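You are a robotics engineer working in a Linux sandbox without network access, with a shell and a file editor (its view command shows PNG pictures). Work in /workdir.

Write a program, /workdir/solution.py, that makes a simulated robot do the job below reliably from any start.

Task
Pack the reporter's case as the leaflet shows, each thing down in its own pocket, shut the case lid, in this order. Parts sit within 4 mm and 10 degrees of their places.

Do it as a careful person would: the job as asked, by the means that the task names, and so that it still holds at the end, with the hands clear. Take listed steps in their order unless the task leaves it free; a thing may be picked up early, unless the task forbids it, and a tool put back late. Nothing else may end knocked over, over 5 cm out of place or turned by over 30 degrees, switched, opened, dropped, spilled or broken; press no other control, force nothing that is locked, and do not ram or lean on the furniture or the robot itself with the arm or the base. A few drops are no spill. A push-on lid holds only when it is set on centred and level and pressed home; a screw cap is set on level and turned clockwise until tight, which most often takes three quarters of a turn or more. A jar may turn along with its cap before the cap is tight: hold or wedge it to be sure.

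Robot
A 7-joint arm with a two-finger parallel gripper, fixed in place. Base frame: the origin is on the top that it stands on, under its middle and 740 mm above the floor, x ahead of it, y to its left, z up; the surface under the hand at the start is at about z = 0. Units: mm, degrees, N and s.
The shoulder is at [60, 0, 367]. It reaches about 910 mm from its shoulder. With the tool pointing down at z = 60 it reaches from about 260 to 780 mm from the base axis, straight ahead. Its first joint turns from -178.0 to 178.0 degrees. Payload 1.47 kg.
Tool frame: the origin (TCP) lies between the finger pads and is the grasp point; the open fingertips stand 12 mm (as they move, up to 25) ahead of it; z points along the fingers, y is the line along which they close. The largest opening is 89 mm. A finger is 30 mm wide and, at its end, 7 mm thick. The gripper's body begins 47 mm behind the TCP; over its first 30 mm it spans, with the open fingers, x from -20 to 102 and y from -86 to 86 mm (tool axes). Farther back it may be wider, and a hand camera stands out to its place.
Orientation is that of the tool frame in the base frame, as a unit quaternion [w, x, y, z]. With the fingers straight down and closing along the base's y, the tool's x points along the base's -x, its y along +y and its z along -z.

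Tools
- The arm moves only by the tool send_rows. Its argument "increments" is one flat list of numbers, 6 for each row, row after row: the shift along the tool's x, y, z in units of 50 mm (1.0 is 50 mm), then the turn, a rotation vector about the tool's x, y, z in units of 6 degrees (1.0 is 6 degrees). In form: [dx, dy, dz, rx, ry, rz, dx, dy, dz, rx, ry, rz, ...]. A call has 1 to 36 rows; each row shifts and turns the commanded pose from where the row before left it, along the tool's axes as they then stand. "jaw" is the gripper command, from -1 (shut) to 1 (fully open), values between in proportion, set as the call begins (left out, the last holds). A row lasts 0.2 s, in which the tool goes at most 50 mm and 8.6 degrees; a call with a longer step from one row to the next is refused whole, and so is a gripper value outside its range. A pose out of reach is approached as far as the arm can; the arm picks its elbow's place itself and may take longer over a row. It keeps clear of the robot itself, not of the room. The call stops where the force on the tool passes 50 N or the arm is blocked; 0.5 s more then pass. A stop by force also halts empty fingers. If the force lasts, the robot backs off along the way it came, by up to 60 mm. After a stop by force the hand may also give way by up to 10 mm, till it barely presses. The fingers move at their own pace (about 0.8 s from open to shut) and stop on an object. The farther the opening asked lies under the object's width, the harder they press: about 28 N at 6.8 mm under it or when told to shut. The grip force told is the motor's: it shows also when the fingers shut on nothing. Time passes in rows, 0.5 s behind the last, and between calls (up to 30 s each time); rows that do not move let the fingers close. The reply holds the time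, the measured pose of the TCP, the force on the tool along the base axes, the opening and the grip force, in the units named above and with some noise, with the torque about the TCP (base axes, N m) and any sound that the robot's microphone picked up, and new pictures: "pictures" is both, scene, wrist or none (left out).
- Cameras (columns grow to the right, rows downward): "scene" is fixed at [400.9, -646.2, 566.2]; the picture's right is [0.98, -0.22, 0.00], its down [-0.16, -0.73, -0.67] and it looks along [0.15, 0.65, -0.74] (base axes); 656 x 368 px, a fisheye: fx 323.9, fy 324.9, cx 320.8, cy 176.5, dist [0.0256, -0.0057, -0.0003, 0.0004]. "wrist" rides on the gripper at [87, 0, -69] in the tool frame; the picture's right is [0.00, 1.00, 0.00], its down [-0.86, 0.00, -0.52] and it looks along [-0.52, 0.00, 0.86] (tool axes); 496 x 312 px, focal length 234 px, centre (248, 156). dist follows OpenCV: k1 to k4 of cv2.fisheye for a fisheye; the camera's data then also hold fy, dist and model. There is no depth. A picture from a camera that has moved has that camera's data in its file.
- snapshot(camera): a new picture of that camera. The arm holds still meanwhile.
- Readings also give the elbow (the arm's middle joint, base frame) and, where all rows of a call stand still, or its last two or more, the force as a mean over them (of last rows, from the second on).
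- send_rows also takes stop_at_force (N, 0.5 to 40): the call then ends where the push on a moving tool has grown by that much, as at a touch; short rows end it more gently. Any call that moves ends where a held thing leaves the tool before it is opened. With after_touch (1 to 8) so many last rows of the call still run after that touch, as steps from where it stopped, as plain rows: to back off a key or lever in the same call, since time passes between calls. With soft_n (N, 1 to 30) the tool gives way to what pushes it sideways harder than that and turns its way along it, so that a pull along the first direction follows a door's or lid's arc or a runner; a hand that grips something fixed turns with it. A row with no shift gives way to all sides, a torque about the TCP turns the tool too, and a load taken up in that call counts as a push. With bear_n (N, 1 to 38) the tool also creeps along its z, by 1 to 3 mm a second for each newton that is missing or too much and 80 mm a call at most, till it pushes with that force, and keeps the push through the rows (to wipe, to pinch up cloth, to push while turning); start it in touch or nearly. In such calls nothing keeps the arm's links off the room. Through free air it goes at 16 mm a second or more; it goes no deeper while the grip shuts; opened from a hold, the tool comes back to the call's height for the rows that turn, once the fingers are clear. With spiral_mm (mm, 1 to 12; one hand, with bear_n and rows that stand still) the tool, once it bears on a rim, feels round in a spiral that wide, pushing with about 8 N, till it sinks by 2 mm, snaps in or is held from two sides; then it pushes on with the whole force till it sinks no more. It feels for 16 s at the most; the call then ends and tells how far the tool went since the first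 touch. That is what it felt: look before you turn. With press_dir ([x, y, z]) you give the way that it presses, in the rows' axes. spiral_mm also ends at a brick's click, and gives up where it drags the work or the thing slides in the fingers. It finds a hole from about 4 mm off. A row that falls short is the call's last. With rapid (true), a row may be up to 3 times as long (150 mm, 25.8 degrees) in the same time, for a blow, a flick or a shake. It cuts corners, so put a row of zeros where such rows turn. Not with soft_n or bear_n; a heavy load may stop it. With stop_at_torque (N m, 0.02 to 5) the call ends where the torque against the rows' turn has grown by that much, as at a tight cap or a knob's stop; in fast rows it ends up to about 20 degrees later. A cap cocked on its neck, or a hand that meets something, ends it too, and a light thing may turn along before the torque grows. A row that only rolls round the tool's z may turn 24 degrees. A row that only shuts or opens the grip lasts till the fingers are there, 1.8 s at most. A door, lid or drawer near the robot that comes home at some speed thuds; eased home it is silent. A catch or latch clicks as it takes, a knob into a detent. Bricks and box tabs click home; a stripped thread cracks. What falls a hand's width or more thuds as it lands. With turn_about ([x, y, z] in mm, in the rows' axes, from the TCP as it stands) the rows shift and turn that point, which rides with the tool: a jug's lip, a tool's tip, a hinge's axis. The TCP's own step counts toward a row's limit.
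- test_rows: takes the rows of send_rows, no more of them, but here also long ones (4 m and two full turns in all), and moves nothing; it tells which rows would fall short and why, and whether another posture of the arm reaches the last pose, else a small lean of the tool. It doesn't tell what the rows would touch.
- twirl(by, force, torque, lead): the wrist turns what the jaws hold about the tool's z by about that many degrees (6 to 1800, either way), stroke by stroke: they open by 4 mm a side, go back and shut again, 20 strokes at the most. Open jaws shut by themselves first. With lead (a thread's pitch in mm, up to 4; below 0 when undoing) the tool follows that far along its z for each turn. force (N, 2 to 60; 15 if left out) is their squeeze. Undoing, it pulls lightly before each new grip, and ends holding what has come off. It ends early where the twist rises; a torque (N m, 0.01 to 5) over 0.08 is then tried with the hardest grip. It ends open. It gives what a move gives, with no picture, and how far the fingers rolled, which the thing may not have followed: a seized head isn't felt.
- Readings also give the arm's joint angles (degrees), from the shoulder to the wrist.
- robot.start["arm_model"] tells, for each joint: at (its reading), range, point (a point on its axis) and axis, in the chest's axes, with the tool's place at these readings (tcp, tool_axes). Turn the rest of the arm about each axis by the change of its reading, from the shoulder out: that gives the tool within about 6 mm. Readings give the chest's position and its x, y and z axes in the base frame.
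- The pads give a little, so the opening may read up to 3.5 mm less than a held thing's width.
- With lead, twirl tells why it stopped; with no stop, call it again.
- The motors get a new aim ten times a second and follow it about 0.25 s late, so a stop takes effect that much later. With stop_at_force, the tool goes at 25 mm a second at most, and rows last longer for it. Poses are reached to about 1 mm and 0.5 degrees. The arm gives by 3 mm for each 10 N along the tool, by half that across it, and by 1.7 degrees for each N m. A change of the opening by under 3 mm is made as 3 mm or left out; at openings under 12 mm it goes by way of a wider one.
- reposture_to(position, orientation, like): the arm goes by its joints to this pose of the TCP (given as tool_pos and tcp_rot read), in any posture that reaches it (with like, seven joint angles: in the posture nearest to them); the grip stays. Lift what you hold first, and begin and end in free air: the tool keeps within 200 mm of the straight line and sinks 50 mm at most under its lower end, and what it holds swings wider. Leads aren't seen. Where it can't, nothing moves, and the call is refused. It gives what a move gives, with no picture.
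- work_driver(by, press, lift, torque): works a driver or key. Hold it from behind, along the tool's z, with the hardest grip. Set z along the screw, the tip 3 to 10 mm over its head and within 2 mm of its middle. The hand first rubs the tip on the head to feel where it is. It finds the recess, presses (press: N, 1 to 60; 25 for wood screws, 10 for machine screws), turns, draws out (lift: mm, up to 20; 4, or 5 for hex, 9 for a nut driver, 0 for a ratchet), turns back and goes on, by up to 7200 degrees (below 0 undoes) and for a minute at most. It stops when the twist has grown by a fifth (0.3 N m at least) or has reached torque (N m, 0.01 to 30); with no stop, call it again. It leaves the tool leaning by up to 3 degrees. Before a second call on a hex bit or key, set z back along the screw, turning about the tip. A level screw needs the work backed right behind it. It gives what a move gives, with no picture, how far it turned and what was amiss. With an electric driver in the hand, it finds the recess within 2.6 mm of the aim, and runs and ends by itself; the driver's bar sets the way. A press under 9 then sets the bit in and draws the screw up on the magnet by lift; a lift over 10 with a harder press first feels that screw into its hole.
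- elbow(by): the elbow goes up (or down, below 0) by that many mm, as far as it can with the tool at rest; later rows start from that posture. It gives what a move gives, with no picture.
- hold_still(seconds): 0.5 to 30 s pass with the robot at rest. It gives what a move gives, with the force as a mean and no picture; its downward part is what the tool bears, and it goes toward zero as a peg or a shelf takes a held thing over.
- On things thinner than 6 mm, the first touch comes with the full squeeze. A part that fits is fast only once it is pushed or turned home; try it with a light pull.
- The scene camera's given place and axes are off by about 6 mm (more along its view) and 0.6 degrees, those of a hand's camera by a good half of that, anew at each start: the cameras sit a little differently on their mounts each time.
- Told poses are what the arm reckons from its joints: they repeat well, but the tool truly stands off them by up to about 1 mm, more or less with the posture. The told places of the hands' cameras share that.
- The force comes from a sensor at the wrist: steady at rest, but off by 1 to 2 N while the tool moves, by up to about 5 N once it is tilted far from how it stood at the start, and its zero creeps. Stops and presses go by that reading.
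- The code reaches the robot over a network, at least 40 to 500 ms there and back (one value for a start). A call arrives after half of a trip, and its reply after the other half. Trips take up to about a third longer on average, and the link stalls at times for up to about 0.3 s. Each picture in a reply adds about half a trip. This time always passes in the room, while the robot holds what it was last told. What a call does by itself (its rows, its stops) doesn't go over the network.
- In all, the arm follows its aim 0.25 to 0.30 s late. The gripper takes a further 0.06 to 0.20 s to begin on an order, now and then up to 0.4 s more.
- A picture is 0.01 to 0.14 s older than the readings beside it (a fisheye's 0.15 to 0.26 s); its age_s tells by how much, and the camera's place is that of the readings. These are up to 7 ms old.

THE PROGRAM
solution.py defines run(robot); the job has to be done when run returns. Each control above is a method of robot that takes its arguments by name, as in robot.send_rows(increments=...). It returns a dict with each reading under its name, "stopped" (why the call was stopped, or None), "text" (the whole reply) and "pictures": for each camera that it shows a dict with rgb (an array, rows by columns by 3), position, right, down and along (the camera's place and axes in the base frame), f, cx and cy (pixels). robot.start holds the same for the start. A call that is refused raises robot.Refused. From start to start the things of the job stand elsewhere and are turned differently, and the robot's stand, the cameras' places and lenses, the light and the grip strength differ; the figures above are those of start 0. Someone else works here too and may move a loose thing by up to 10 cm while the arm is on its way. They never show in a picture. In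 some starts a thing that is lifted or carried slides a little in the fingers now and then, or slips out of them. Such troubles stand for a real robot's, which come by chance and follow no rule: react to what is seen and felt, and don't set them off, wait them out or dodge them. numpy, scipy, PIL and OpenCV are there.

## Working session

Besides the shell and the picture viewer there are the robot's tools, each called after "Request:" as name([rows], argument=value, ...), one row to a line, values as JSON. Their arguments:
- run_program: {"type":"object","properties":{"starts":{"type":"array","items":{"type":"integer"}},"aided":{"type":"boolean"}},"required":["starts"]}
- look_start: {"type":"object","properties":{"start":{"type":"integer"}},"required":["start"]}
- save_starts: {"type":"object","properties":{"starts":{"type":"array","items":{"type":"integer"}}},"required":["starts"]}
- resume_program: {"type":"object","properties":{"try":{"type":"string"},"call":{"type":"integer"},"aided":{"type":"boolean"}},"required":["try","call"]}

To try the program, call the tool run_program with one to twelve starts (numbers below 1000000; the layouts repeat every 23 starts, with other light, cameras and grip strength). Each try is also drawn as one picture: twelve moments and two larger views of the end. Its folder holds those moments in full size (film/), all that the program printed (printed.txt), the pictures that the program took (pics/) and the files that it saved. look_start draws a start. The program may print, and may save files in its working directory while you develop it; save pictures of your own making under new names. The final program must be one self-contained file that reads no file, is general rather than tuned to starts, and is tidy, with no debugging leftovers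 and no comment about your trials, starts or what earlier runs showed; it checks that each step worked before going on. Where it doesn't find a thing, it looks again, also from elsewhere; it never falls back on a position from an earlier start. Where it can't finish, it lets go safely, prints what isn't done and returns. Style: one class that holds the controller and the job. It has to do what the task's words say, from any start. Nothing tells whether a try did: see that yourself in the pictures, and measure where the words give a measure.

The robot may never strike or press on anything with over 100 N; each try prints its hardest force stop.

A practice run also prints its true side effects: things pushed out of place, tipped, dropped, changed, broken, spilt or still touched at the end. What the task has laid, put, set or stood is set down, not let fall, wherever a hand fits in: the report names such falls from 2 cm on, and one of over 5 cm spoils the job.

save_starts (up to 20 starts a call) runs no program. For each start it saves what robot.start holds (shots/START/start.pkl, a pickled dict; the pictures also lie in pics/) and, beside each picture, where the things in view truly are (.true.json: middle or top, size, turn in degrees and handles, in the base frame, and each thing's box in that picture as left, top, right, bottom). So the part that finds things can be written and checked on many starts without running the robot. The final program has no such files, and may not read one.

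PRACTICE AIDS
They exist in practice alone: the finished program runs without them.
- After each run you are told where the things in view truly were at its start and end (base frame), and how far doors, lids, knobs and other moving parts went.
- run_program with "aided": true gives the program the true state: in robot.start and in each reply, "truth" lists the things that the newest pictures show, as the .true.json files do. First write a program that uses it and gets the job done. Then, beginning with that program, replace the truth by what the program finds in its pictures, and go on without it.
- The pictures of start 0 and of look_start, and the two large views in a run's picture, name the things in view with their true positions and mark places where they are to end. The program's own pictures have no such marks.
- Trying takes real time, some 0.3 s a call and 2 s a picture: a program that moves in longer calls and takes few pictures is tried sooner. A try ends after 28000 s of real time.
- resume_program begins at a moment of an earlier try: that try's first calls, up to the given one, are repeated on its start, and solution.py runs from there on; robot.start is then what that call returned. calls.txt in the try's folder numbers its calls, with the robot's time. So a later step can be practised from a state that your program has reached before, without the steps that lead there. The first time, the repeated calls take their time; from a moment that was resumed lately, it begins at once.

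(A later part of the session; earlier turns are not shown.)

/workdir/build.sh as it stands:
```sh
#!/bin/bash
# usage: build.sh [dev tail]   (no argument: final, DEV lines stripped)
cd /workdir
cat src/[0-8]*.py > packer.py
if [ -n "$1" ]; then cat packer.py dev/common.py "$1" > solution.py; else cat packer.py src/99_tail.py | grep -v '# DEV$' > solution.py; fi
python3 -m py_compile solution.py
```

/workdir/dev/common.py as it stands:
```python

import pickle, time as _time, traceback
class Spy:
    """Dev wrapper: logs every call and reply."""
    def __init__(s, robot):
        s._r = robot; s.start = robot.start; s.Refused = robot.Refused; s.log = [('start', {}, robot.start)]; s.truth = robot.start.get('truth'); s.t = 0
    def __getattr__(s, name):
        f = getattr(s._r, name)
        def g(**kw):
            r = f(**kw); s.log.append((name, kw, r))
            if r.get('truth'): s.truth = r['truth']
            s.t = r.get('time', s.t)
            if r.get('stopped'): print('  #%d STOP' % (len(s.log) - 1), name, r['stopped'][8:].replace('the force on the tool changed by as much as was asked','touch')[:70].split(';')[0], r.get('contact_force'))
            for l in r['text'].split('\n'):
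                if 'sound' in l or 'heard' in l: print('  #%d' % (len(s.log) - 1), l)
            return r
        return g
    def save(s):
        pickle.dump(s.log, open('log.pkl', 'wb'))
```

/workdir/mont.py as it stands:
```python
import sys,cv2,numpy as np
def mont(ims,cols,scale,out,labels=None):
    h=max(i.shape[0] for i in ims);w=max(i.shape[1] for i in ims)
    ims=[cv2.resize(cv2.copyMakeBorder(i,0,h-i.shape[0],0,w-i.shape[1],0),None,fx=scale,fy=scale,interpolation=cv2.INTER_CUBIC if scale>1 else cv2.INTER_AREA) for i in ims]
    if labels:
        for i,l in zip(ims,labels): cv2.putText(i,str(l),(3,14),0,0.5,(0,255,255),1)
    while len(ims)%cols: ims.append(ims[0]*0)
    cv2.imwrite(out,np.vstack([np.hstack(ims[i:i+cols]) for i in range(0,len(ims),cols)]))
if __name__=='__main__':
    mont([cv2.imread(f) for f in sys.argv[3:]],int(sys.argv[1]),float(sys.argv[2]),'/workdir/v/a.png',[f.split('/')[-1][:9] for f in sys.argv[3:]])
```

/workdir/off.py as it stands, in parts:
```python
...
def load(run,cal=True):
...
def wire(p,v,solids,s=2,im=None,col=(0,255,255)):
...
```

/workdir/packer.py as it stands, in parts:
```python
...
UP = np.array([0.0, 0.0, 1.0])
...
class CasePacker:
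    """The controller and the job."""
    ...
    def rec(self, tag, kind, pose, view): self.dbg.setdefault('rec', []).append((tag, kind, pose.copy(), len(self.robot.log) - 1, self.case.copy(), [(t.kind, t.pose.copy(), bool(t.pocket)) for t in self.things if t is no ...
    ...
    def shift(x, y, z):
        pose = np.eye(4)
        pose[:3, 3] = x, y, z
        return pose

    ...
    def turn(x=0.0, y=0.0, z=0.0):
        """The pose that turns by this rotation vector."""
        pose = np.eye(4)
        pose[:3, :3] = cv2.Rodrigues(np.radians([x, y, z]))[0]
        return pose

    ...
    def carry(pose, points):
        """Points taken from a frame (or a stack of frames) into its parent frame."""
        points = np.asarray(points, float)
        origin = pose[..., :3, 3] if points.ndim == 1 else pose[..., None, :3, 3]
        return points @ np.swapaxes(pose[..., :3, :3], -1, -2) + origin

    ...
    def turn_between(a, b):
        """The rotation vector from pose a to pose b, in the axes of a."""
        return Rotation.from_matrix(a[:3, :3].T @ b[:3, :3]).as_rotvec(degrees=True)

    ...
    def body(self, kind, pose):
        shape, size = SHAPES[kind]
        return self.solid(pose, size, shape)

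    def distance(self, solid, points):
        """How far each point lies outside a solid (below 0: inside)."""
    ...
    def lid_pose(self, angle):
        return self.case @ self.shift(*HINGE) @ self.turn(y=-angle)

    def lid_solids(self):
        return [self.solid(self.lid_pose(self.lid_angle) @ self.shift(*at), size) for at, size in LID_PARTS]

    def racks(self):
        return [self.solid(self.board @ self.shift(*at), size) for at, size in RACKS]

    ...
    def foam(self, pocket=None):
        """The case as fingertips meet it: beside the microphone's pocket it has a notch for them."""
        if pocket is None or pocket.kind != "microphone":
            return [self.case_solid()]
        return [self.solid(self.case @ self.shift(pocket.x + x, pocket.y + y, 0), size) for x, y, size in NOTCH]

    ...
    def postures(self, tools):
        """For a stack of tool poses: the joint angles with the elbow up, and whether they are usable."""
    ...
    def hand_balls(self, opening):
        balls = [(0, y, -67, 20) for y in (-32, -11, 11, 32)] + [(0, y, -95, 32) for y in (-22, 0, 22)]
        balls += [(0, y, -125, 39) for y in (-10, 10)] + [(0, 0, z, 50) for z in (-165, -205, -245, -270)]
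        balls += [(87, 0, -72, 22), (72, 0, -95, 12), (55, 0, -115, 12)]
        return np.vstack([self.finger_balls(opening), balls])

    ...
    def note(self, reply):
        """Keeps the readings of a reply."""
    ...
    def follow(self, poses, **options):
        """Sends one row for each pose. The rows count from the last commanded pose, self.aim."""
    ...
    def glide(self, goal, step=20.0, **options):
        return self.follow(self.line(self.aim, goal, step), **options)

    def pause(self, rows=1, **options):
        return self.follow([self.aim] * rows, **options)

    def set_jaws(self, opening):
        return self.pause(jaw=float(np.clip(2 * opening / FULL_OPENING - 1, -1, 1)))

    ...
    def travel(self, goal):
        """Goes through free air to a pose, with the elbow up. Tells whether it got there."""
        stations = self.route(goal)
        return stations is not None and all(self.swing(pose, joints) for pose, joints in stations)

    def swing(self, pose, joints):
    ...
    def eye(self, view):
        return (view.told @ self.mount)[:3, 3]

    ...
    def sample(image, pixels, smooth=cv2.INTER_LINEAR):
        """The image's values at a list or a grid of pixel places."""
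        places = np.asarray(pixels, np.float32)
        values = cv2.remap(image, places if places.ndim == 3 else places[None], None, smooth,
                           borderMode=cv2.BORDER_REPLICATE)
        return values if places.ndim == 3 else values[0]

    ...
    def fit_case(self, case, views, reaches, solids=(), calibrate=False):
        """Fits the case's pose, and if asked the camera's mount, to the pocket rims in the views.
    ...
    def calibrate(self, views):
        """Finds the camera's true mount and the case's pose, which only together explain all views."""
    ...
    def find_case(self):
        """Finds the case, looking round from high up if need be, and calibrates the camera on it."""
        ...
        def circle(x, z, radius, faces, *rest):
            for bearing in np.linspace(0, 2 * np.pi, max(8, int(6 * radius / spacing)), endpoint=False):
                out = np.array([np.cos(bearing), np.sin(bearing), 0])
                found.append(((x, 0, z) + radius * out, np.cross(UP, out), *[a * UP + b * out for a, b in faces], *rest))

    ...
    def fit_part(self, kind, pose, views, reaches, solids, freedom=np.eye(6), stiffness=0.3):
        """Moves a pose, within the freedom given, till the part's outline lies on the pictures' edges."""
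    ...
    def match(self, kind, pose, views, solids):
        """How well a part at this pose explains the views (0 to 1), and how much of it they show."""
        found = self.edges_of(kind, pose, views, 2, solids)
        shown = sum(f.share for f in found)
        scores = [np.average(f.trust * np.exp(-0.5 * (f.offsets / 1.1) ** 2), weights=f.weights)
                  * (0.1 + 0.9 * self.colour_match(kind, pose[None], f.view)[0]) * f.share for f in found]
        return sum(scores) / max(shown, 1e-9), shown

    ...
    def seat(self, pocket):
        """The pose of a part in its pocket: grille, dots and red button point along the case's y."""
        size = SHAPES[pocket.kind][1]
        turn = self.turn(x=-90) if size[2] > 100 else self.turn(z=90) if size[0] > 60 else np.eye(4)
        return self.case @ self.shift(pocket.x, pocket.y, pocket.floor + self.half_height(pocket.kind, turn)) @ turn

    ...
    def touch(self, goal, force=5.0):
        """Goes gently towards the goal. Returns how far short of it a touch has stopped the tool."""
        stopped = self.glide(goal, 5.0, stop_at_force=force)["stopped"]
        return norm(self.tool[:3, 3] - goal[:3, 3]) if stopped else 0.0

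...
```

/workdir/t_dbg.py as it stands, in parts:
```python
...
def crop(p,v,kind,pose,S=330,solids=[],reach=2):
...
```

View /workdir/v/a.png

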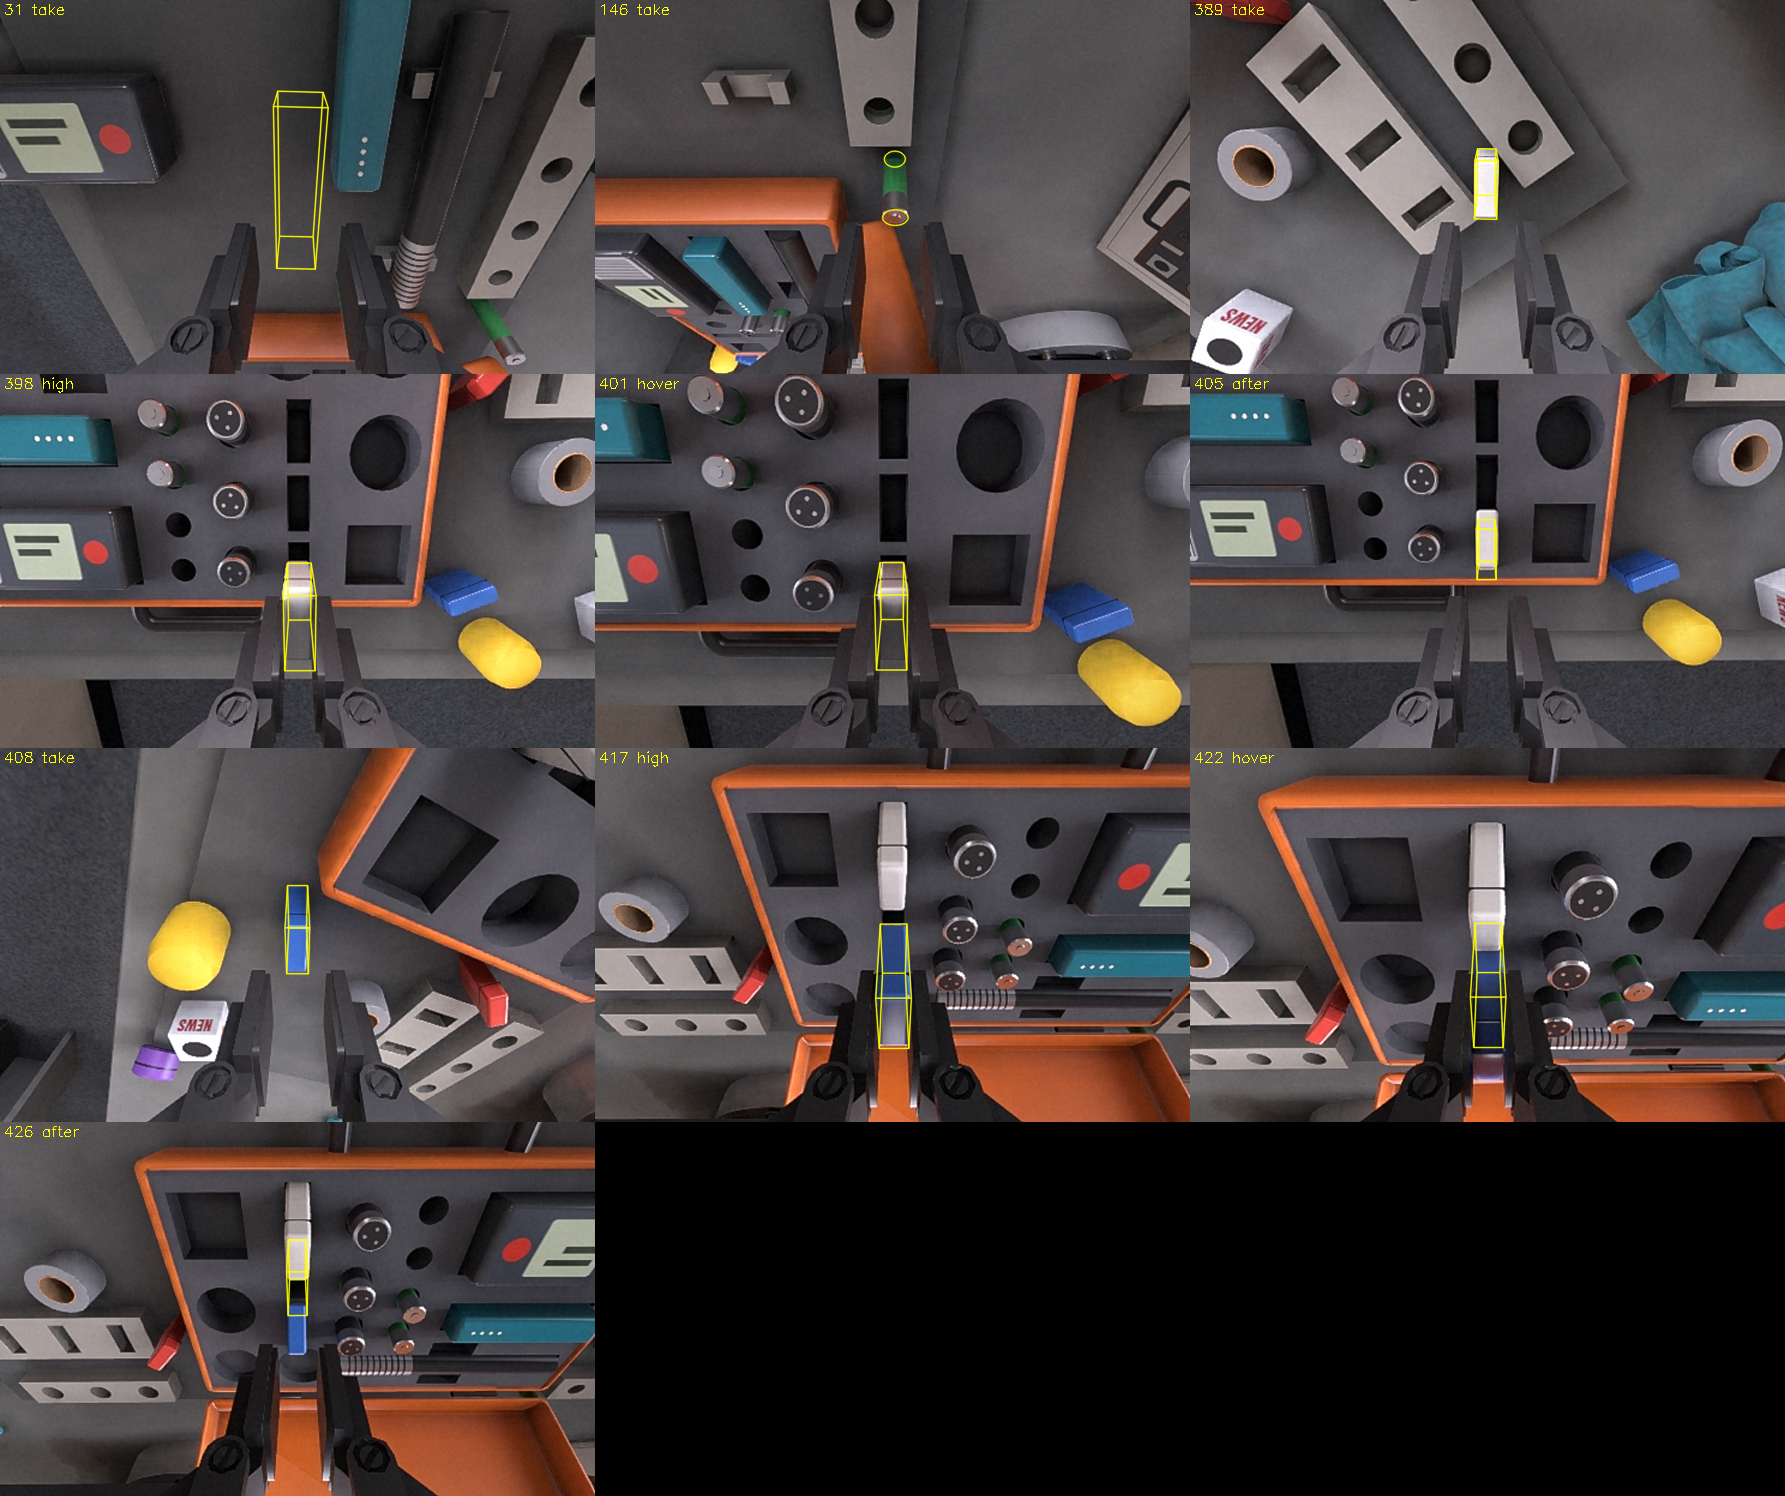

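```bash
cd /workdir && cat > t_x.py <<'E'
from off import *
from t_dbg import crop
r='runs/008_start3'
p,V,T=load(r);R={x[3]:x for x in pickle.load(open(r+'/rec.pkl','rb'))};V={v.i:v for v in V}
for i,(tag,k,pose,_,case,th) in R.items():
    v=V[i]
    if tag=='take' and not 150<i<330 and not 480<i<560: print(i,k,pose[:3,3].round(1),p.turn_between(np.eye(4),pose).round(1))
    if tag in('high','hover'):
        Rt=v.tool[:3,:3];F=np.array([np.r_[Rt[:,0],0,0,0],np.r_[Rt[:,2],0,0,0],np.r_[0,0,0,Rt[:,1]],np.r_[Rt[:,1],0,0,0]])
        a=p.fit_part(k,pose,[v],(6,4,3,2),[],F[[0,3]]);b=p.fit_part(k,pose,[v],(6,4,3,2,2),[],F)
        for pk in p.pockets: pk.thing=any(kk==pk.kind and pp and norm(po[:2,3]-p.seat(pk)[:2,3])<5 for kk,po,pp in th)
        c,_,sh,n=p.fit_case(p.case,[v],(4,3,2),[p.body(kk,po) for kk,po,_ in th]+[p.body(k,pose)])
        s=p.carry(c@inv(p.case),pose[:3,3])-pose[:3,3]
        print('   ',i,tag,'m %.2f'%p.match(k,pose,[v],[])[0],'xy',(Rt.T@(a-pose)[:3,3]).round(1)[:2],'%.2f'%p.match(k,a,[v],[])[0],'free',(Rt.T@(b-pose)[:3,3]).round(1),norm(p.turn_between(pose,b)).round(1),'%.2f %.2f'%p.match(k,b,[v],[]),'case',s[:2].round(1),'%.2f'%sh,n)
im=[wire(p,V[i],p.lid_solids()+p.foam()+p.racks(),1.7) for i in (146,417)]
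im+=[np.hstack([crop(p,V[i],R[i][1],R[i][2],420,reach=5) for i in ii]) for ii in((389,398),(401,417))]
mont(im,2,1,'v/a.png')
p.note(p.log[148][2]);b=p.hand_balls(23.9);P=p.carry(p.tool,b[:,:3])
for so in p.lid_solids()+p.foam()+p.racks()[:1]+[p.body('cell',R[146][2])]:
    d=p.distance(so,P)-b[:,3];print(d.min().round(1),b[d.argmin()].round(1),p.carry(inv(p.case),P[d.argmin()]).round(1))
E
OMP_NUM_THREADS=1 python3 t_x.py
```

```text
31 battery [ 404.8 -524.7   25. ] [-0.  -0.  87.9]
43 battery [ 373.7 -578.7   25. ] [ 0.  -0.  89.8]
    52 high m 0.70 xy [ 0.  -0.1] 0.70 free [-0.8 -0.2  2. ] 2.2 0.85 0.72 case [ 0.2 -0.5] 0.57 46
    55 hover m 0.57 xy [0.2 0.1] 0.63 free [-0.8  0.5  2.8] 0.8 0.90 0.72 case [ 0.1 -0.6] 0.46 27
62 microphone [ 327.7 -520.3   26.2] [-69.   69.5  69. ]
    71 high m 0.64 xy [ 0.9 -0. ] 0.71 free [ 2.4  0.1 -1.5] 1.1 0.81 0.36 case [-0.4 -0.7] 0.89 67
    76 hover m 0.80 xy [0.1 0.1] 0.77 free [ 0.4  0.1 -0.4] 0.6 0.76 0.37 case [ 0.  -0.4] 0.85 29
83 recorder [ 529.8 -560.1   25. ] [ -0.  -0. 180.]
    92 high m 0.73 xy [ 0.2 -0.1] 0.76 free [-0.3 -0.1  0.9] 0.7 0.86 0.99 case [0. 0.] 0.00 0
    97 hover m 0.78 xy [-0.   0.2] 0.80 free [-0.2  0.2  0.5] 0.9 0.83 0.99 case [0. 0.] 0.00 0
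104 cell [ 229.  -535.4   34.5] [ 0.  -0.  -0.2]
    113 high m 0.77 xy [-0.   0.2] 0.76 free [-1.8  0.1  2.2] 0.9 0.81 0.46 case [-0.4 -0.2] 1.00 159
    118 hover m 0.69 xy [0.1 0.2] 0.69 free [-2.5 -0.1  3.2] 1.2 0.71 0.46 case [-0.4 -0.2] 1.00 122
125 cell [ 369.6 -438.2   34.5] [ 0.  -0.  -0.2]
    134 high m 0.47 xy [0.4 0.8] 0.64 free [ 2.4  0.9 -2.6] 1.5 0.67 0.64 case [-0.4 -0. ] 0.99 221
    138 hover m 0.40 xy [0.8 0.6] 0.57 free [ 1.   0.6 -0.2] 0.3 0.57 0.50 case [-0.5 -0.1] 0.99 193
146 cell [ 256.7 -405.2   34.5] [-0.   0.  -0.2]
335 adaptor [447.4  74.1  36. ] [ 0.  -0.  -0.2]
    344 high m 0.26 xy [-1.3 -0.6] 0.64 free [-1.9 -0.6  0.5] 0.2 0.63 0.62 case [-0.8  0. ] 1.00 201
    347 hover m 0.48 xy [-0.5 -0. ] 0.53 free [-2.7  0.   2.3] 0.9 0.64 0.63 case [-0.6 -0.2] 1.00 186
354 adaptor [357.5 132.7  36. ] [ 0.  -0.  -0.2]
    363 high m 0.16 xy [-1.3  1.6] 0.56 free [-1.7  1.6  0.4] 0.5 0.61 0.60 case [-0.2  0. ] 0.99 217
    366 hover m 0.17 xy [-1.8  0.1] 0.71 free [-1.2  0.1 -0.5] 0.1 0.76 0.57 case [-0.2 -0.2] 0.98 186
373 adaptor [296.7 -22.2  36. ] [ 0.   0.  -0.2]
    379 high m 0.25 xy [0.4 1.1] 0.38 free [-1.   1.   1.5] 0.9 0.47 0.63 case [-0.5 -0.1] 0.99 190
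    382 hover m 0.48 xy [-0.   0.3] 0.51 free [-1.8  0.1  1.8] 0.7 0.69 0.63 case [-0.2 -0.3] 0.99 151
389 white wallet [297.7 101.3  31. ] [-0.   0.  51.7]
    398 high m 0.34 xy [ 1.2 -0.5] 0.47 free [-2.7 -0.6  7. ] 0.1 0.68 0.78 case [-0.9  0.3] 0.98 142
    401 hover m 0.27 xy [0.8 0.7] 0.42 free [-1.7  0.6  4.5] 0.3 0.53 0.63 case [-1.   0.5] 0.98 131
408 blue wallet [479.9 -44.9  31. ] [ -0.   -0.  114.5]
    417 high m 0.71 xy [ 0.4 -0. ] 0.73 free [-0. -0.  1.] 1.2 0.74 0.60 case [-0.2  0. ] 0.94 99
    422 hover m 0.44 xy [ 0.9 -0.4] 0.46 free [-2.2 -0.   4.7] 3.6 0.53 0.56 case [0.2 0.1] 1.00 89
429 red wallet [342.8 -51.2  31. ] [  0.    0.  -41.8]
    438 high m 0.61 xy [-0.7 -0.3] 0.73 free [-1.6 -0.3  1.4] 0.2 0.77 0.37 case [ 0.1 -0.1] 0.90 86
    443 hover m 0.45 xy [-2.5 -0.3] 0.51 free [ 0.5  0.4 -3.3] 2.2 0.62 0.54 case [0.3 0. ] 0.95 77
450 cube [505.8  88.1  27. ] [ 0.   0.  23.9]
    459 high m 0.55 xy [-1.3  0.1] 0.70 free [-2.1 -0.   1.5] 0.6 0.79 0.91 case [-0.1  0.6] 1.00 69
    464 hover m 0.53 xy [-0.3  0.5] 0.57 free [-0.9  0.5  1.2] 0.6 0.63 0.91 case [-0.4  0.4] 1.00 52
471 muff [531.5  -6.1  33. ] [ 0.  -0.  -0.2]
569 pod [533.4 173.1  21.1] [-32.4   0.2  -0.2]
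    578 high m 0.80 xy [-0.1  0.2] 0.83 free [-0.5  0.2  0.7] 3.4 0.85 0.84 case [ 0.1 -0.1] 0.92 44
    583 hover m 0.77 xy [-0.5  0.2] 0.92 free [-0.7  0.1  0.4] 2.3 0.94 0.79 case [0.  0.1] 0.91 39
590 tape [399.   13.5  22.5] [ 0.   0.  -0.2]
    599 high m 0.62 xy [0.6 0.3] 0.81 free [0.8 0.3 0.1] 0.9 0.82 0.90 case [0.1 0.4] 0.85 33
    604 hover m 0.01 xy [ 0.5 -0.5] 0.01 free [ 0.6 -0.6 -0.7] 5.6 0.02 0.82 case [0.2 0. ] 0.86 25
12.0 [-14. -18.  24.   1.] [-109.4 -168.    58.7]
148.9 [   0.    0. -165.   50.] [-127.  -232.1  237.1]
24.5 [-14. -18.  24.   1.] [-109.4 -168.    58.7]
22.2 [ 14. -18.  24.   1.] [-109.4 -195.    51.2]
5.2 [-14.  13.  24.   1.] [-140.3 -168.    58.7]
```

View /workdir/v/a.png

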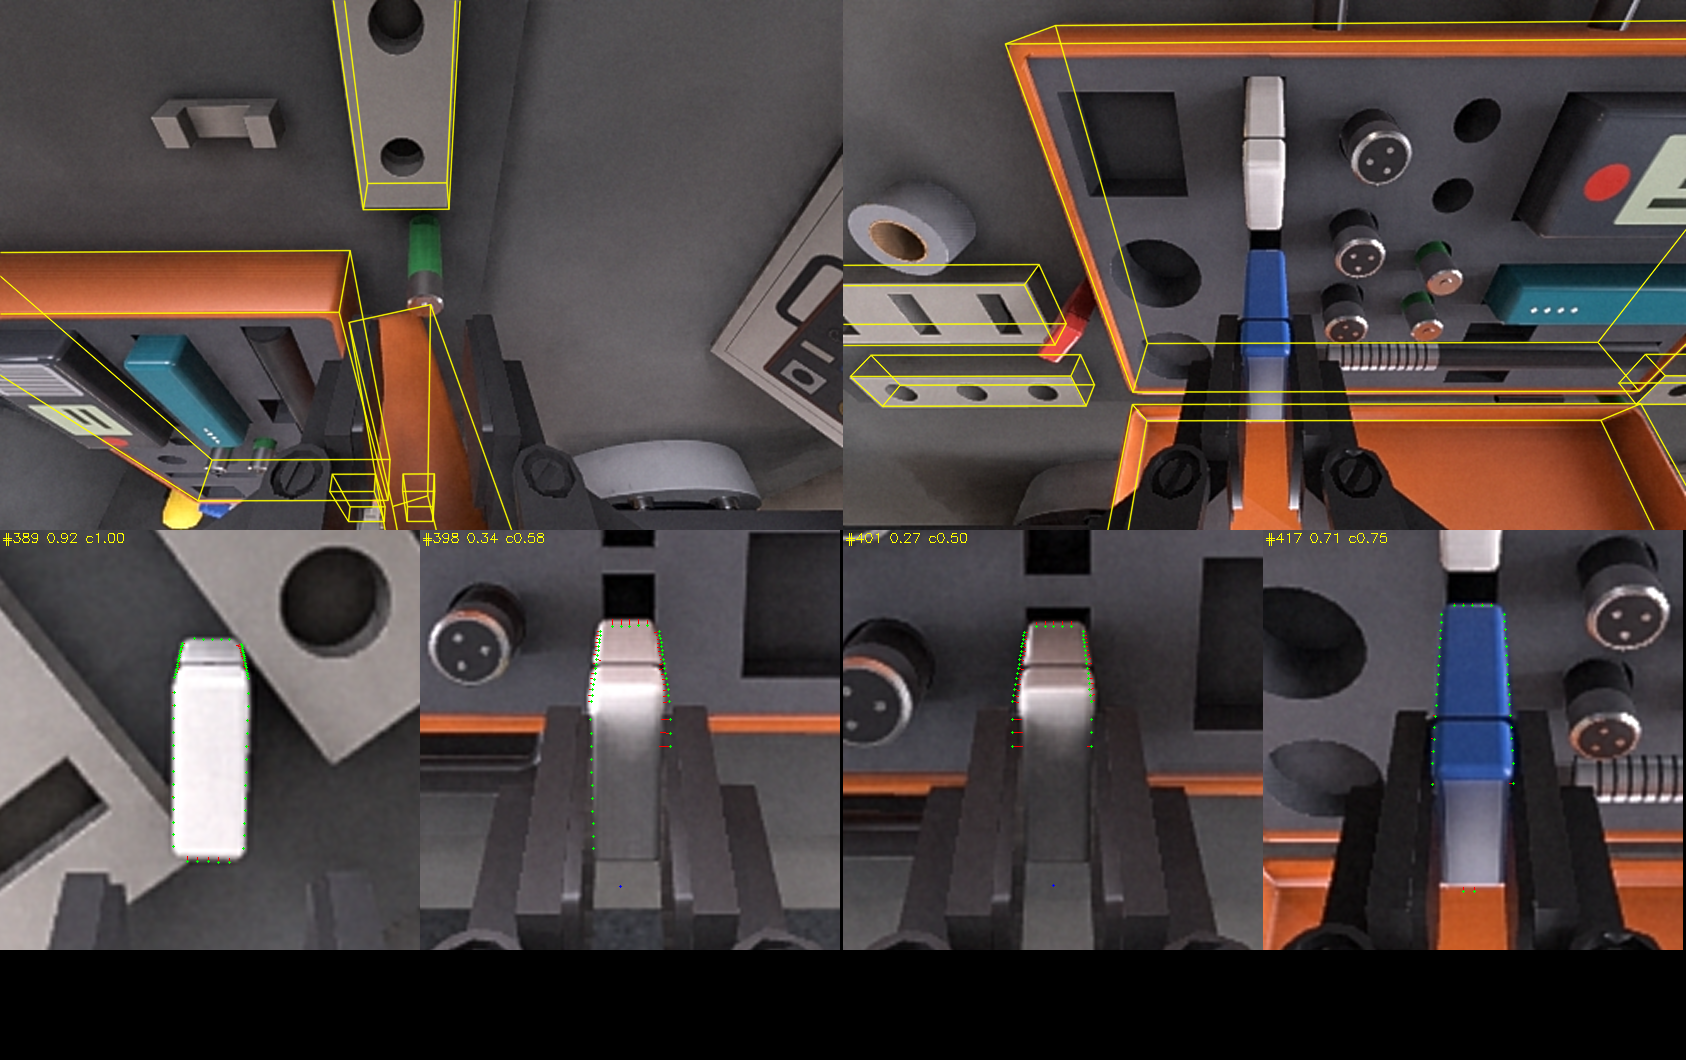

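```bash
cd /workdir && cat > dev/exp1.py <<'E'
def run(robot):
    robot = Spy(robot); p = CasePacker(robot)
    try:
        p.find_case()
        S = robot.start['pictures']['scene']; c = np.array(S['position']); al = np.array(S['along']); rt = np.array(S['right'])
        p.set_jaws(24)
        d = al * (1, 1, 0); d /= norm(d)
        yaw = np.degrees(np.arctan2(d[1], d[0]))
        for k in (90, 0, -90):
            pose = p.shift(*(c + 190 * d - 260 * UP)) @ p.turn(z=yaw) @ p.turn(y=30) @ p.turn(z=k - 0) @ p.turn(x=180)
            a = p.postures(pose[None]); print(a.joints.round(), a.usable, p.swing(pose, a.joints[0])); p.pause(2, pictures='scene')
        # lid: push with shut fingers from behind
        p.set_jaws(0)
        def at(x, z, y=0): return p.case @ p.shift(x, y, z + 24.3) @ p.turn(z=90) @ p.turn(x=180)
        def side():
            p.glide(p.shift(0, 0, 40) @ p.aim); r = p.pause(5, pictures='both'); print(len(robot.log) - 1, r['contact_force'], [t for t in r['truth'] if 'lid' in t['name'] or 'case' in t['name']])
        print(p.travel(at(-195, 290, -90)), p.joints)
        print(p.touch(at(-195, 205, -90)), p.joints)
        for x in (-150, -120, -90):
            print(p.touch(at(x, 205 + (x + 195) / 5, -90), 15), p.force, p.carry(inv(p.case), p.tool[:3, 3]).round(1)); p.pause(2, pictures='scene'); print(p.force)
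        side()
    finally:
        robot.save(); pickle.dump((p.case, p.mount), open('cal2.pkl', 'wb'))
E
./build.sh dev/exp1.py; cat > t_x.py <<'E'
from off import *
p,V,T=load('runs/008_start3')
A=np.array([np.r_[(inv(v.tool)@v.told)[:3,3],p.turn_between(p.lens,inv(v.tool)@v.told)] for v in V]);print(A.mean(0).round(2),A.std(0).round(2),np.ptp(A,axis=0).round(2))
E
OMP_NUM_THREADS=1 python3 t_x.py
```

```text
[ 86.58  -0.07 -69.97  -0.05   0.     0.07] [0.21 0.3  0.19 0.05 0.05 0.05] [1.05 1.62 1.1  0.27 0.26 0.25]
```

Request:
run_program(starts=[0], aided=true)

```text
start 0: the program ran to its end; ended at 58 s after 25 calls; force stops 0; side effects: none; picture: runs/009_start0/film.png
truly, at the start (base frame, mm): field recorder middle [500.0, -604.0, 25.0], turned -82.0 degrees; interview microphone middle [329.0, -520.0, 26.0], turned 90.0 degrees; teal battery pack middle [392.0, -456.0, 25.0], turned -68.0 degrees; green spare cell middle [216.0, -454.0, 25.0], turned -16.0 degrees; green spare cell middle [216.0, -598.0, 25.0], turned -127.0 degrees; green spare cell middle [294.0, -565.0, 35.0], turned 32.0 degrees; green spare cell middle [390.0, -573.0, 35.0], turned 99.0 degrees; barrel adaptor middle [384.0, -29.0, 36.0], turned -97.0 degrees; barrel adaptor middle [434.0, 85.0, 36.0], turned 35.0 degrees; barrel adaptor middle [265.0, 95.0, 40.0], turned 90.0 degrees; red card wallet middle [502.0, 205.0, 16.0], turned 175.0 degrees; blue card wallet middle [310.0, 199.0, 16.0], turned -4.0 degrees; white card wallet middle [454.0, 147.0, 31.0], turned -179.0 degrees; gaffer tape roll middle [521.0, 110.0, 23.0], turned -52.0 degrees; purple earphone pod middle [400.0, 160.0, 23.0], turned -86.0 degrees; yellow wind muff middle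 [532.0, 25.0, 33.0], turned -62.0 degrees
truly, at the end (base frame, mm): field recorder middle [500.0, -604.0, 25.0], turned -82.0 degrees; interview microphone middle [329.0, -520.0, 26.0], turned 90.0 degrees; teal battery pack middle [392.0, -456.0, 25.0], turned -68.0 degrees; green spare cell middle [216.0, -454.0, 25.0], turned -16.0 degrees; green spare cell middle [216.0, -598.0, 25.0], turned -127.0 degrees; green spare cell middle [294.0, -565.0, 35.0], turned 32.0 degrees; green spare cell middle [390.0, -573.0, 35.0], turned 99.0 degrees; barrel adaptor middle [384.0, -29.0, 36.0], turned -97.0 degrees; barrel adaptor middle [434.0, 85.0, 36.0], turned 35.0 degrees; red card wallet middle [502.0, 205.0, 16.0], turned 175.0 degrees; blue card wallet middle [310.0, 199.0, 16.0], turned -4.0 degrees; white card wallet middle [454.0, 147.0, 31.0], turned -179.0 degrees; gaffer tape roll middle [521.0, 110.0, 23.0], turned -52.0 degrees; purple earphone pod middle [400.0, 160.0, 23.0], turned -86.0 degrees; yellow wind muff middle [532.0, 25.0, 33.0], turned -62.0 degrees; news cube middle [389.0, 57.0, 27.0], turned -94.0 degrees
truly, parts that move: case lid turns from 0 (shut) to 105 (open) degrees: 105 at the start, 93.5 to 105 on the way, 93.5 at the end
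[7] case [385.03, -234.87] -0.11 mount [0.56, -4.98, -8.03] [-0.24, -0.52, -0.04] 0.72 3
[[-43.  16.   0. 106. -36.  47. 172.]] [False] True
[[-43.  16.   0. 106. -36.  47. -98.]] [ True] True
[[-43.  16.   0. 106. -36.  47.  -8.]] [ True] True
True [ -64.5  -22.7   -3.3  141.4   -1.5   61.3 -156.9]
0.0 [ -63.2  -14.7   -5.   149.7   -1.8   44.9 -156.7]
0.0 [-0.8 -0.6  0. ] [-150.4  -89.9  238.4]
[-0.4 -0.2  0.2]
0.0 [-0.7 -0.7  0.6] [-119.4  -89.6  244.6]
[-0.3 -0.4  0.4]
0.0 [-0.1 -0.4  0.1] [-90.1 -89.7 251. ]
[ 0.  -0.4  0. ]
25 [0.0, -0.2, 0.3] []
```

```bash
cd /workdir && cat > t_x.py <<'E'
from off import *
p,V,T=load('runs/009_start0');ims=[]
def proj(S,P):
    R=np.array([S['right'],S['down'],S['along']]);L=(P-S['position'])@R.T
    if 'dist' in S: return cv2.fisheye.distortPoints((L[:,:2]/L[:,2:])[None],np.array([[S['f'],0,S['cx']],[0,S.get('fy',S['f']),S['cy']],[0,0,1.]]),np.array(S['dist'],float))[0],norm(L,axis=1)
for i,(n,kw,r) in enumerate(p.log):
    if i and 'scene' in (r.get('pictures') or {}):
        S=r['pictures']['scene'];p.note(r);im=cv2.resize(S['rgb'][:,:,::-1],None,fx=1.3,fy=1.3)
        if len(ims)<3:
            b=p.hand_balls(p.opening);u,d=proj(S,p.carry(p.tool,b[:,:3]))
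            for q,dd,rr in zip(u,d,b[:,3]):
                if rr>7: cv2.circle(im,tuple((q*1.3).astype(int)),int(1.3*rr*S['f']/dd),(0,255,255),1)
        ims.append(im)
mont(ims[:3]+ims[-3:],2,1,'v/a.png')
E
OMP_NUM_THREADS=1 python3 t_x.py
```

```text
(no output)
```

View /workdir/v/a.png

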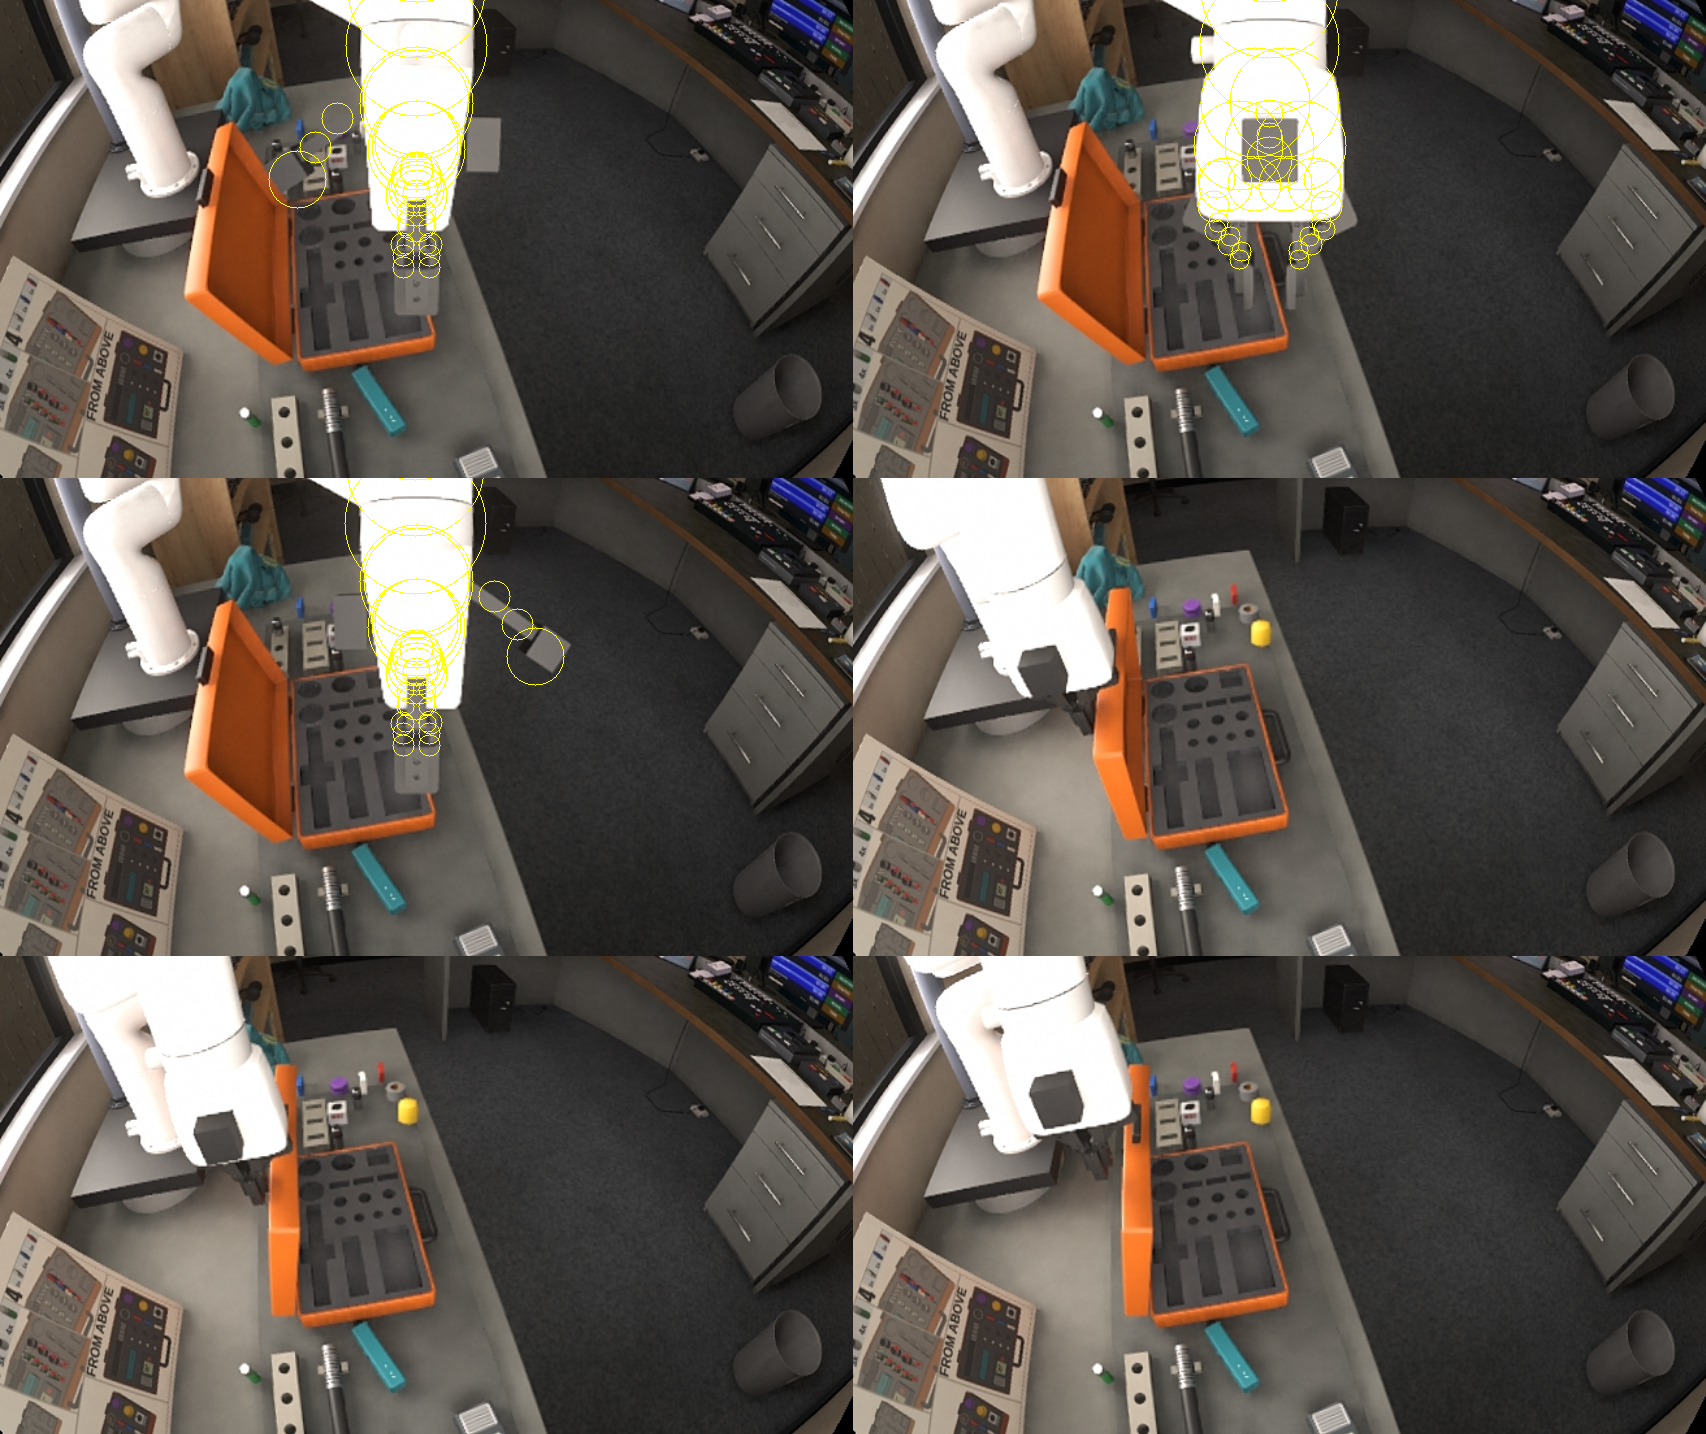

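```bash
cd /workdir && cat > t_x.py <<'E'
from off import *
p,V,T=load('runs/009_start0');ims=[]
def proj(S,P):
    R=np.array([S['right'],S['down'],S['along']]);L=(P-S['position'])@R.T
    return cv2.fisheye.distortPoints((L[:,:2]/L[:,2:])[None],np.array([[S['f'],0,S['cx']],[0,S.get('fy',S['f']),S['cy']],[0,0,1.]]),np.array(S['dist'],float))[0]
for i,(n,kw,r) in enumerate(p.log):
    if i and 'scene' in (r.get('pictures') or {}) and len(ims)<3:
        S=r['pictures']['scene'];p.note(r)
        a,z=np.meshgrid(np.arange(-120,120,.5),np.arange(-220,40,.5));P=np.c_[a.ravel(),0*a.ravel(),z.ravel()]
        if len(ims)==1: P=P[:,[1,0,2]]
        im=p.sample(S['rgb'][:,:,::-1].copy(),proj(S,p.carry(p.tool,P)).reshape(*a.shape,2),cv2.INTER_CUBIC)
        im[::40,::2]=(0,0,255);im[::2,::40]=(0,0,255);im[440]=(0,255,0);im[:,240]=(0,255,0);ims.append(im)
mont(ims,3,1,'v/a.png')
r='runs/008_start3'
for mode in (0,1):
    p,V,T=load(r);R={x[3]:x for x in pickle.load(open(r+'/rec.pkl','rb'))}
    if mode:
        for v in V: v.told=v.tool@p.lens
        p.mount=np.eye(4);p.calibrate(V[:4])
    V={v.i:v for v in V};A=[]
    for i,(tag,k,pose,_,case,th) in R.items():
        v=V[i]
        if tag in('hover','after') and i<600:
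            for pk in p.pockets: pk.thing=any(kk==pk.kind and pp and norm(po[:2,3]-p.seat(pk)[:2,3])<5 for kk,po,pp in th)
            c,_,sh,n=p.fit_case(p.case,[v],(4,3,2),[p.body(kk,po) for kk,po,_ in th]+[p.body(k,pose)])
            Rt=v.tool[:3,:3];F=np.array([np.r_[Rt[:,0],0,0,0],np.r_[Rt[:,1],0,0,0]])
            a=p.fit_part(k,pose,[v],(6,4,3,2),[],F)
            if n>30 and tag=='hover': A.append(np.r_[(p.carry(c@inv(p.case),pose[:3,3])-pose[:3,3])[:2],(Rt.T@(a-pose)[:3,3])[:2],(v.told-v.tool@p.lens)[:3,3],p.log[i][2]['joint angles'][6]])
    print(np.round(A,1) if not mode else '',np.std(A,0).round(2))
E
OMP_NUM_THREADS=1 python3 t_x.py
cat > dev/exp2.py <<'E'
def run(robot):
    robot = Spy(robot); robot.start.setdefault('arm_model', pickle.load(open('/workdir/shots/0/start.pkl','rb'))['arm_model']); p = CasePacker(robot)
    p.case, p.mount = pickle.load(open('/workdir/runs/009_start0/cal2.pkl', 'rb')); p.board = p.case
    try:
        def at(a, up=0): return p.shift(*(p.carry(p.lid_pose(a), (168, -60, 36 + up)) + 24.3 * UP - 7 * p.case[:3, 0])) @ p.turn(z=90) @ p.turn(x=180)
        p.glide(at(80, 10)); last = 80
        for a in (55, 30, 10, -3):
            r = p.follow([at(b) for b in np.arange(last - 1, a - .1, -1)], stop_at_force=25); last = a
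            print(a, p.force, p.carry(inv(p.case), p.tool[:3, 3]).round(1)); p.pause(3); print(p.force)
            p.glide(at(a, 30)); p.pause(10, pictures='scene'); p.glide(at(a + 3), 8); last = a + 3
        p.glide(p.shift(0,0,200) @ p.aim); p.pause(2, pictures='both')
    finally:
        robot.save(); pickle.dump((p.case, p.mount), open('cal2.pkl', 'wb'))
E
./build.sh dev/exp2.py
```

```text
[[ -0.4  -0.2   0.1   0.2  -0.    0.2   0.   91.5]
 [ -0.5  -0.1   0.8   0.6  -0.1   0.3   0.1 154.7]
 [ -0.6  -0.2  -0.5  -0.    0.2   0.2   0.1  20.9]
 [ -0.2  -0.2  -1.8   0.1   0.2  -0.1   0.2 -23.2]
 [ -0.2  -0.3  -0.    0.3  -0.    0.2   0.  -17.8]
 [ -1.    0.5   0.8   0.7  -0.2   0.2   0.  164.9]
 [  0.2   0.1   0.9  -0.4   0.1   0.6   0.2 -18. ]
 [  0.3   0.   -2.5  -0.3   0.   -0.1   0.1 -21.1]
 [ -0.4   0.4  -0.3   0.5   0.1  -0.    0.2 164.1]
 [  0.    0.1  -0.5   0.2  -0.1   0.5  -0.   -1.8]] [ 0.37  0.24  1.05  0.34  0.12  0.21  0.09 78.77]
[0] case [384.89, -234.98] -0.12 mount [0.81, -0.59, 6.82] [0.1, -0.38, 0.26] 0.88 4
 [ 0.34  0.21  0.72  0.21  0.    0.    0.   78.77]
```

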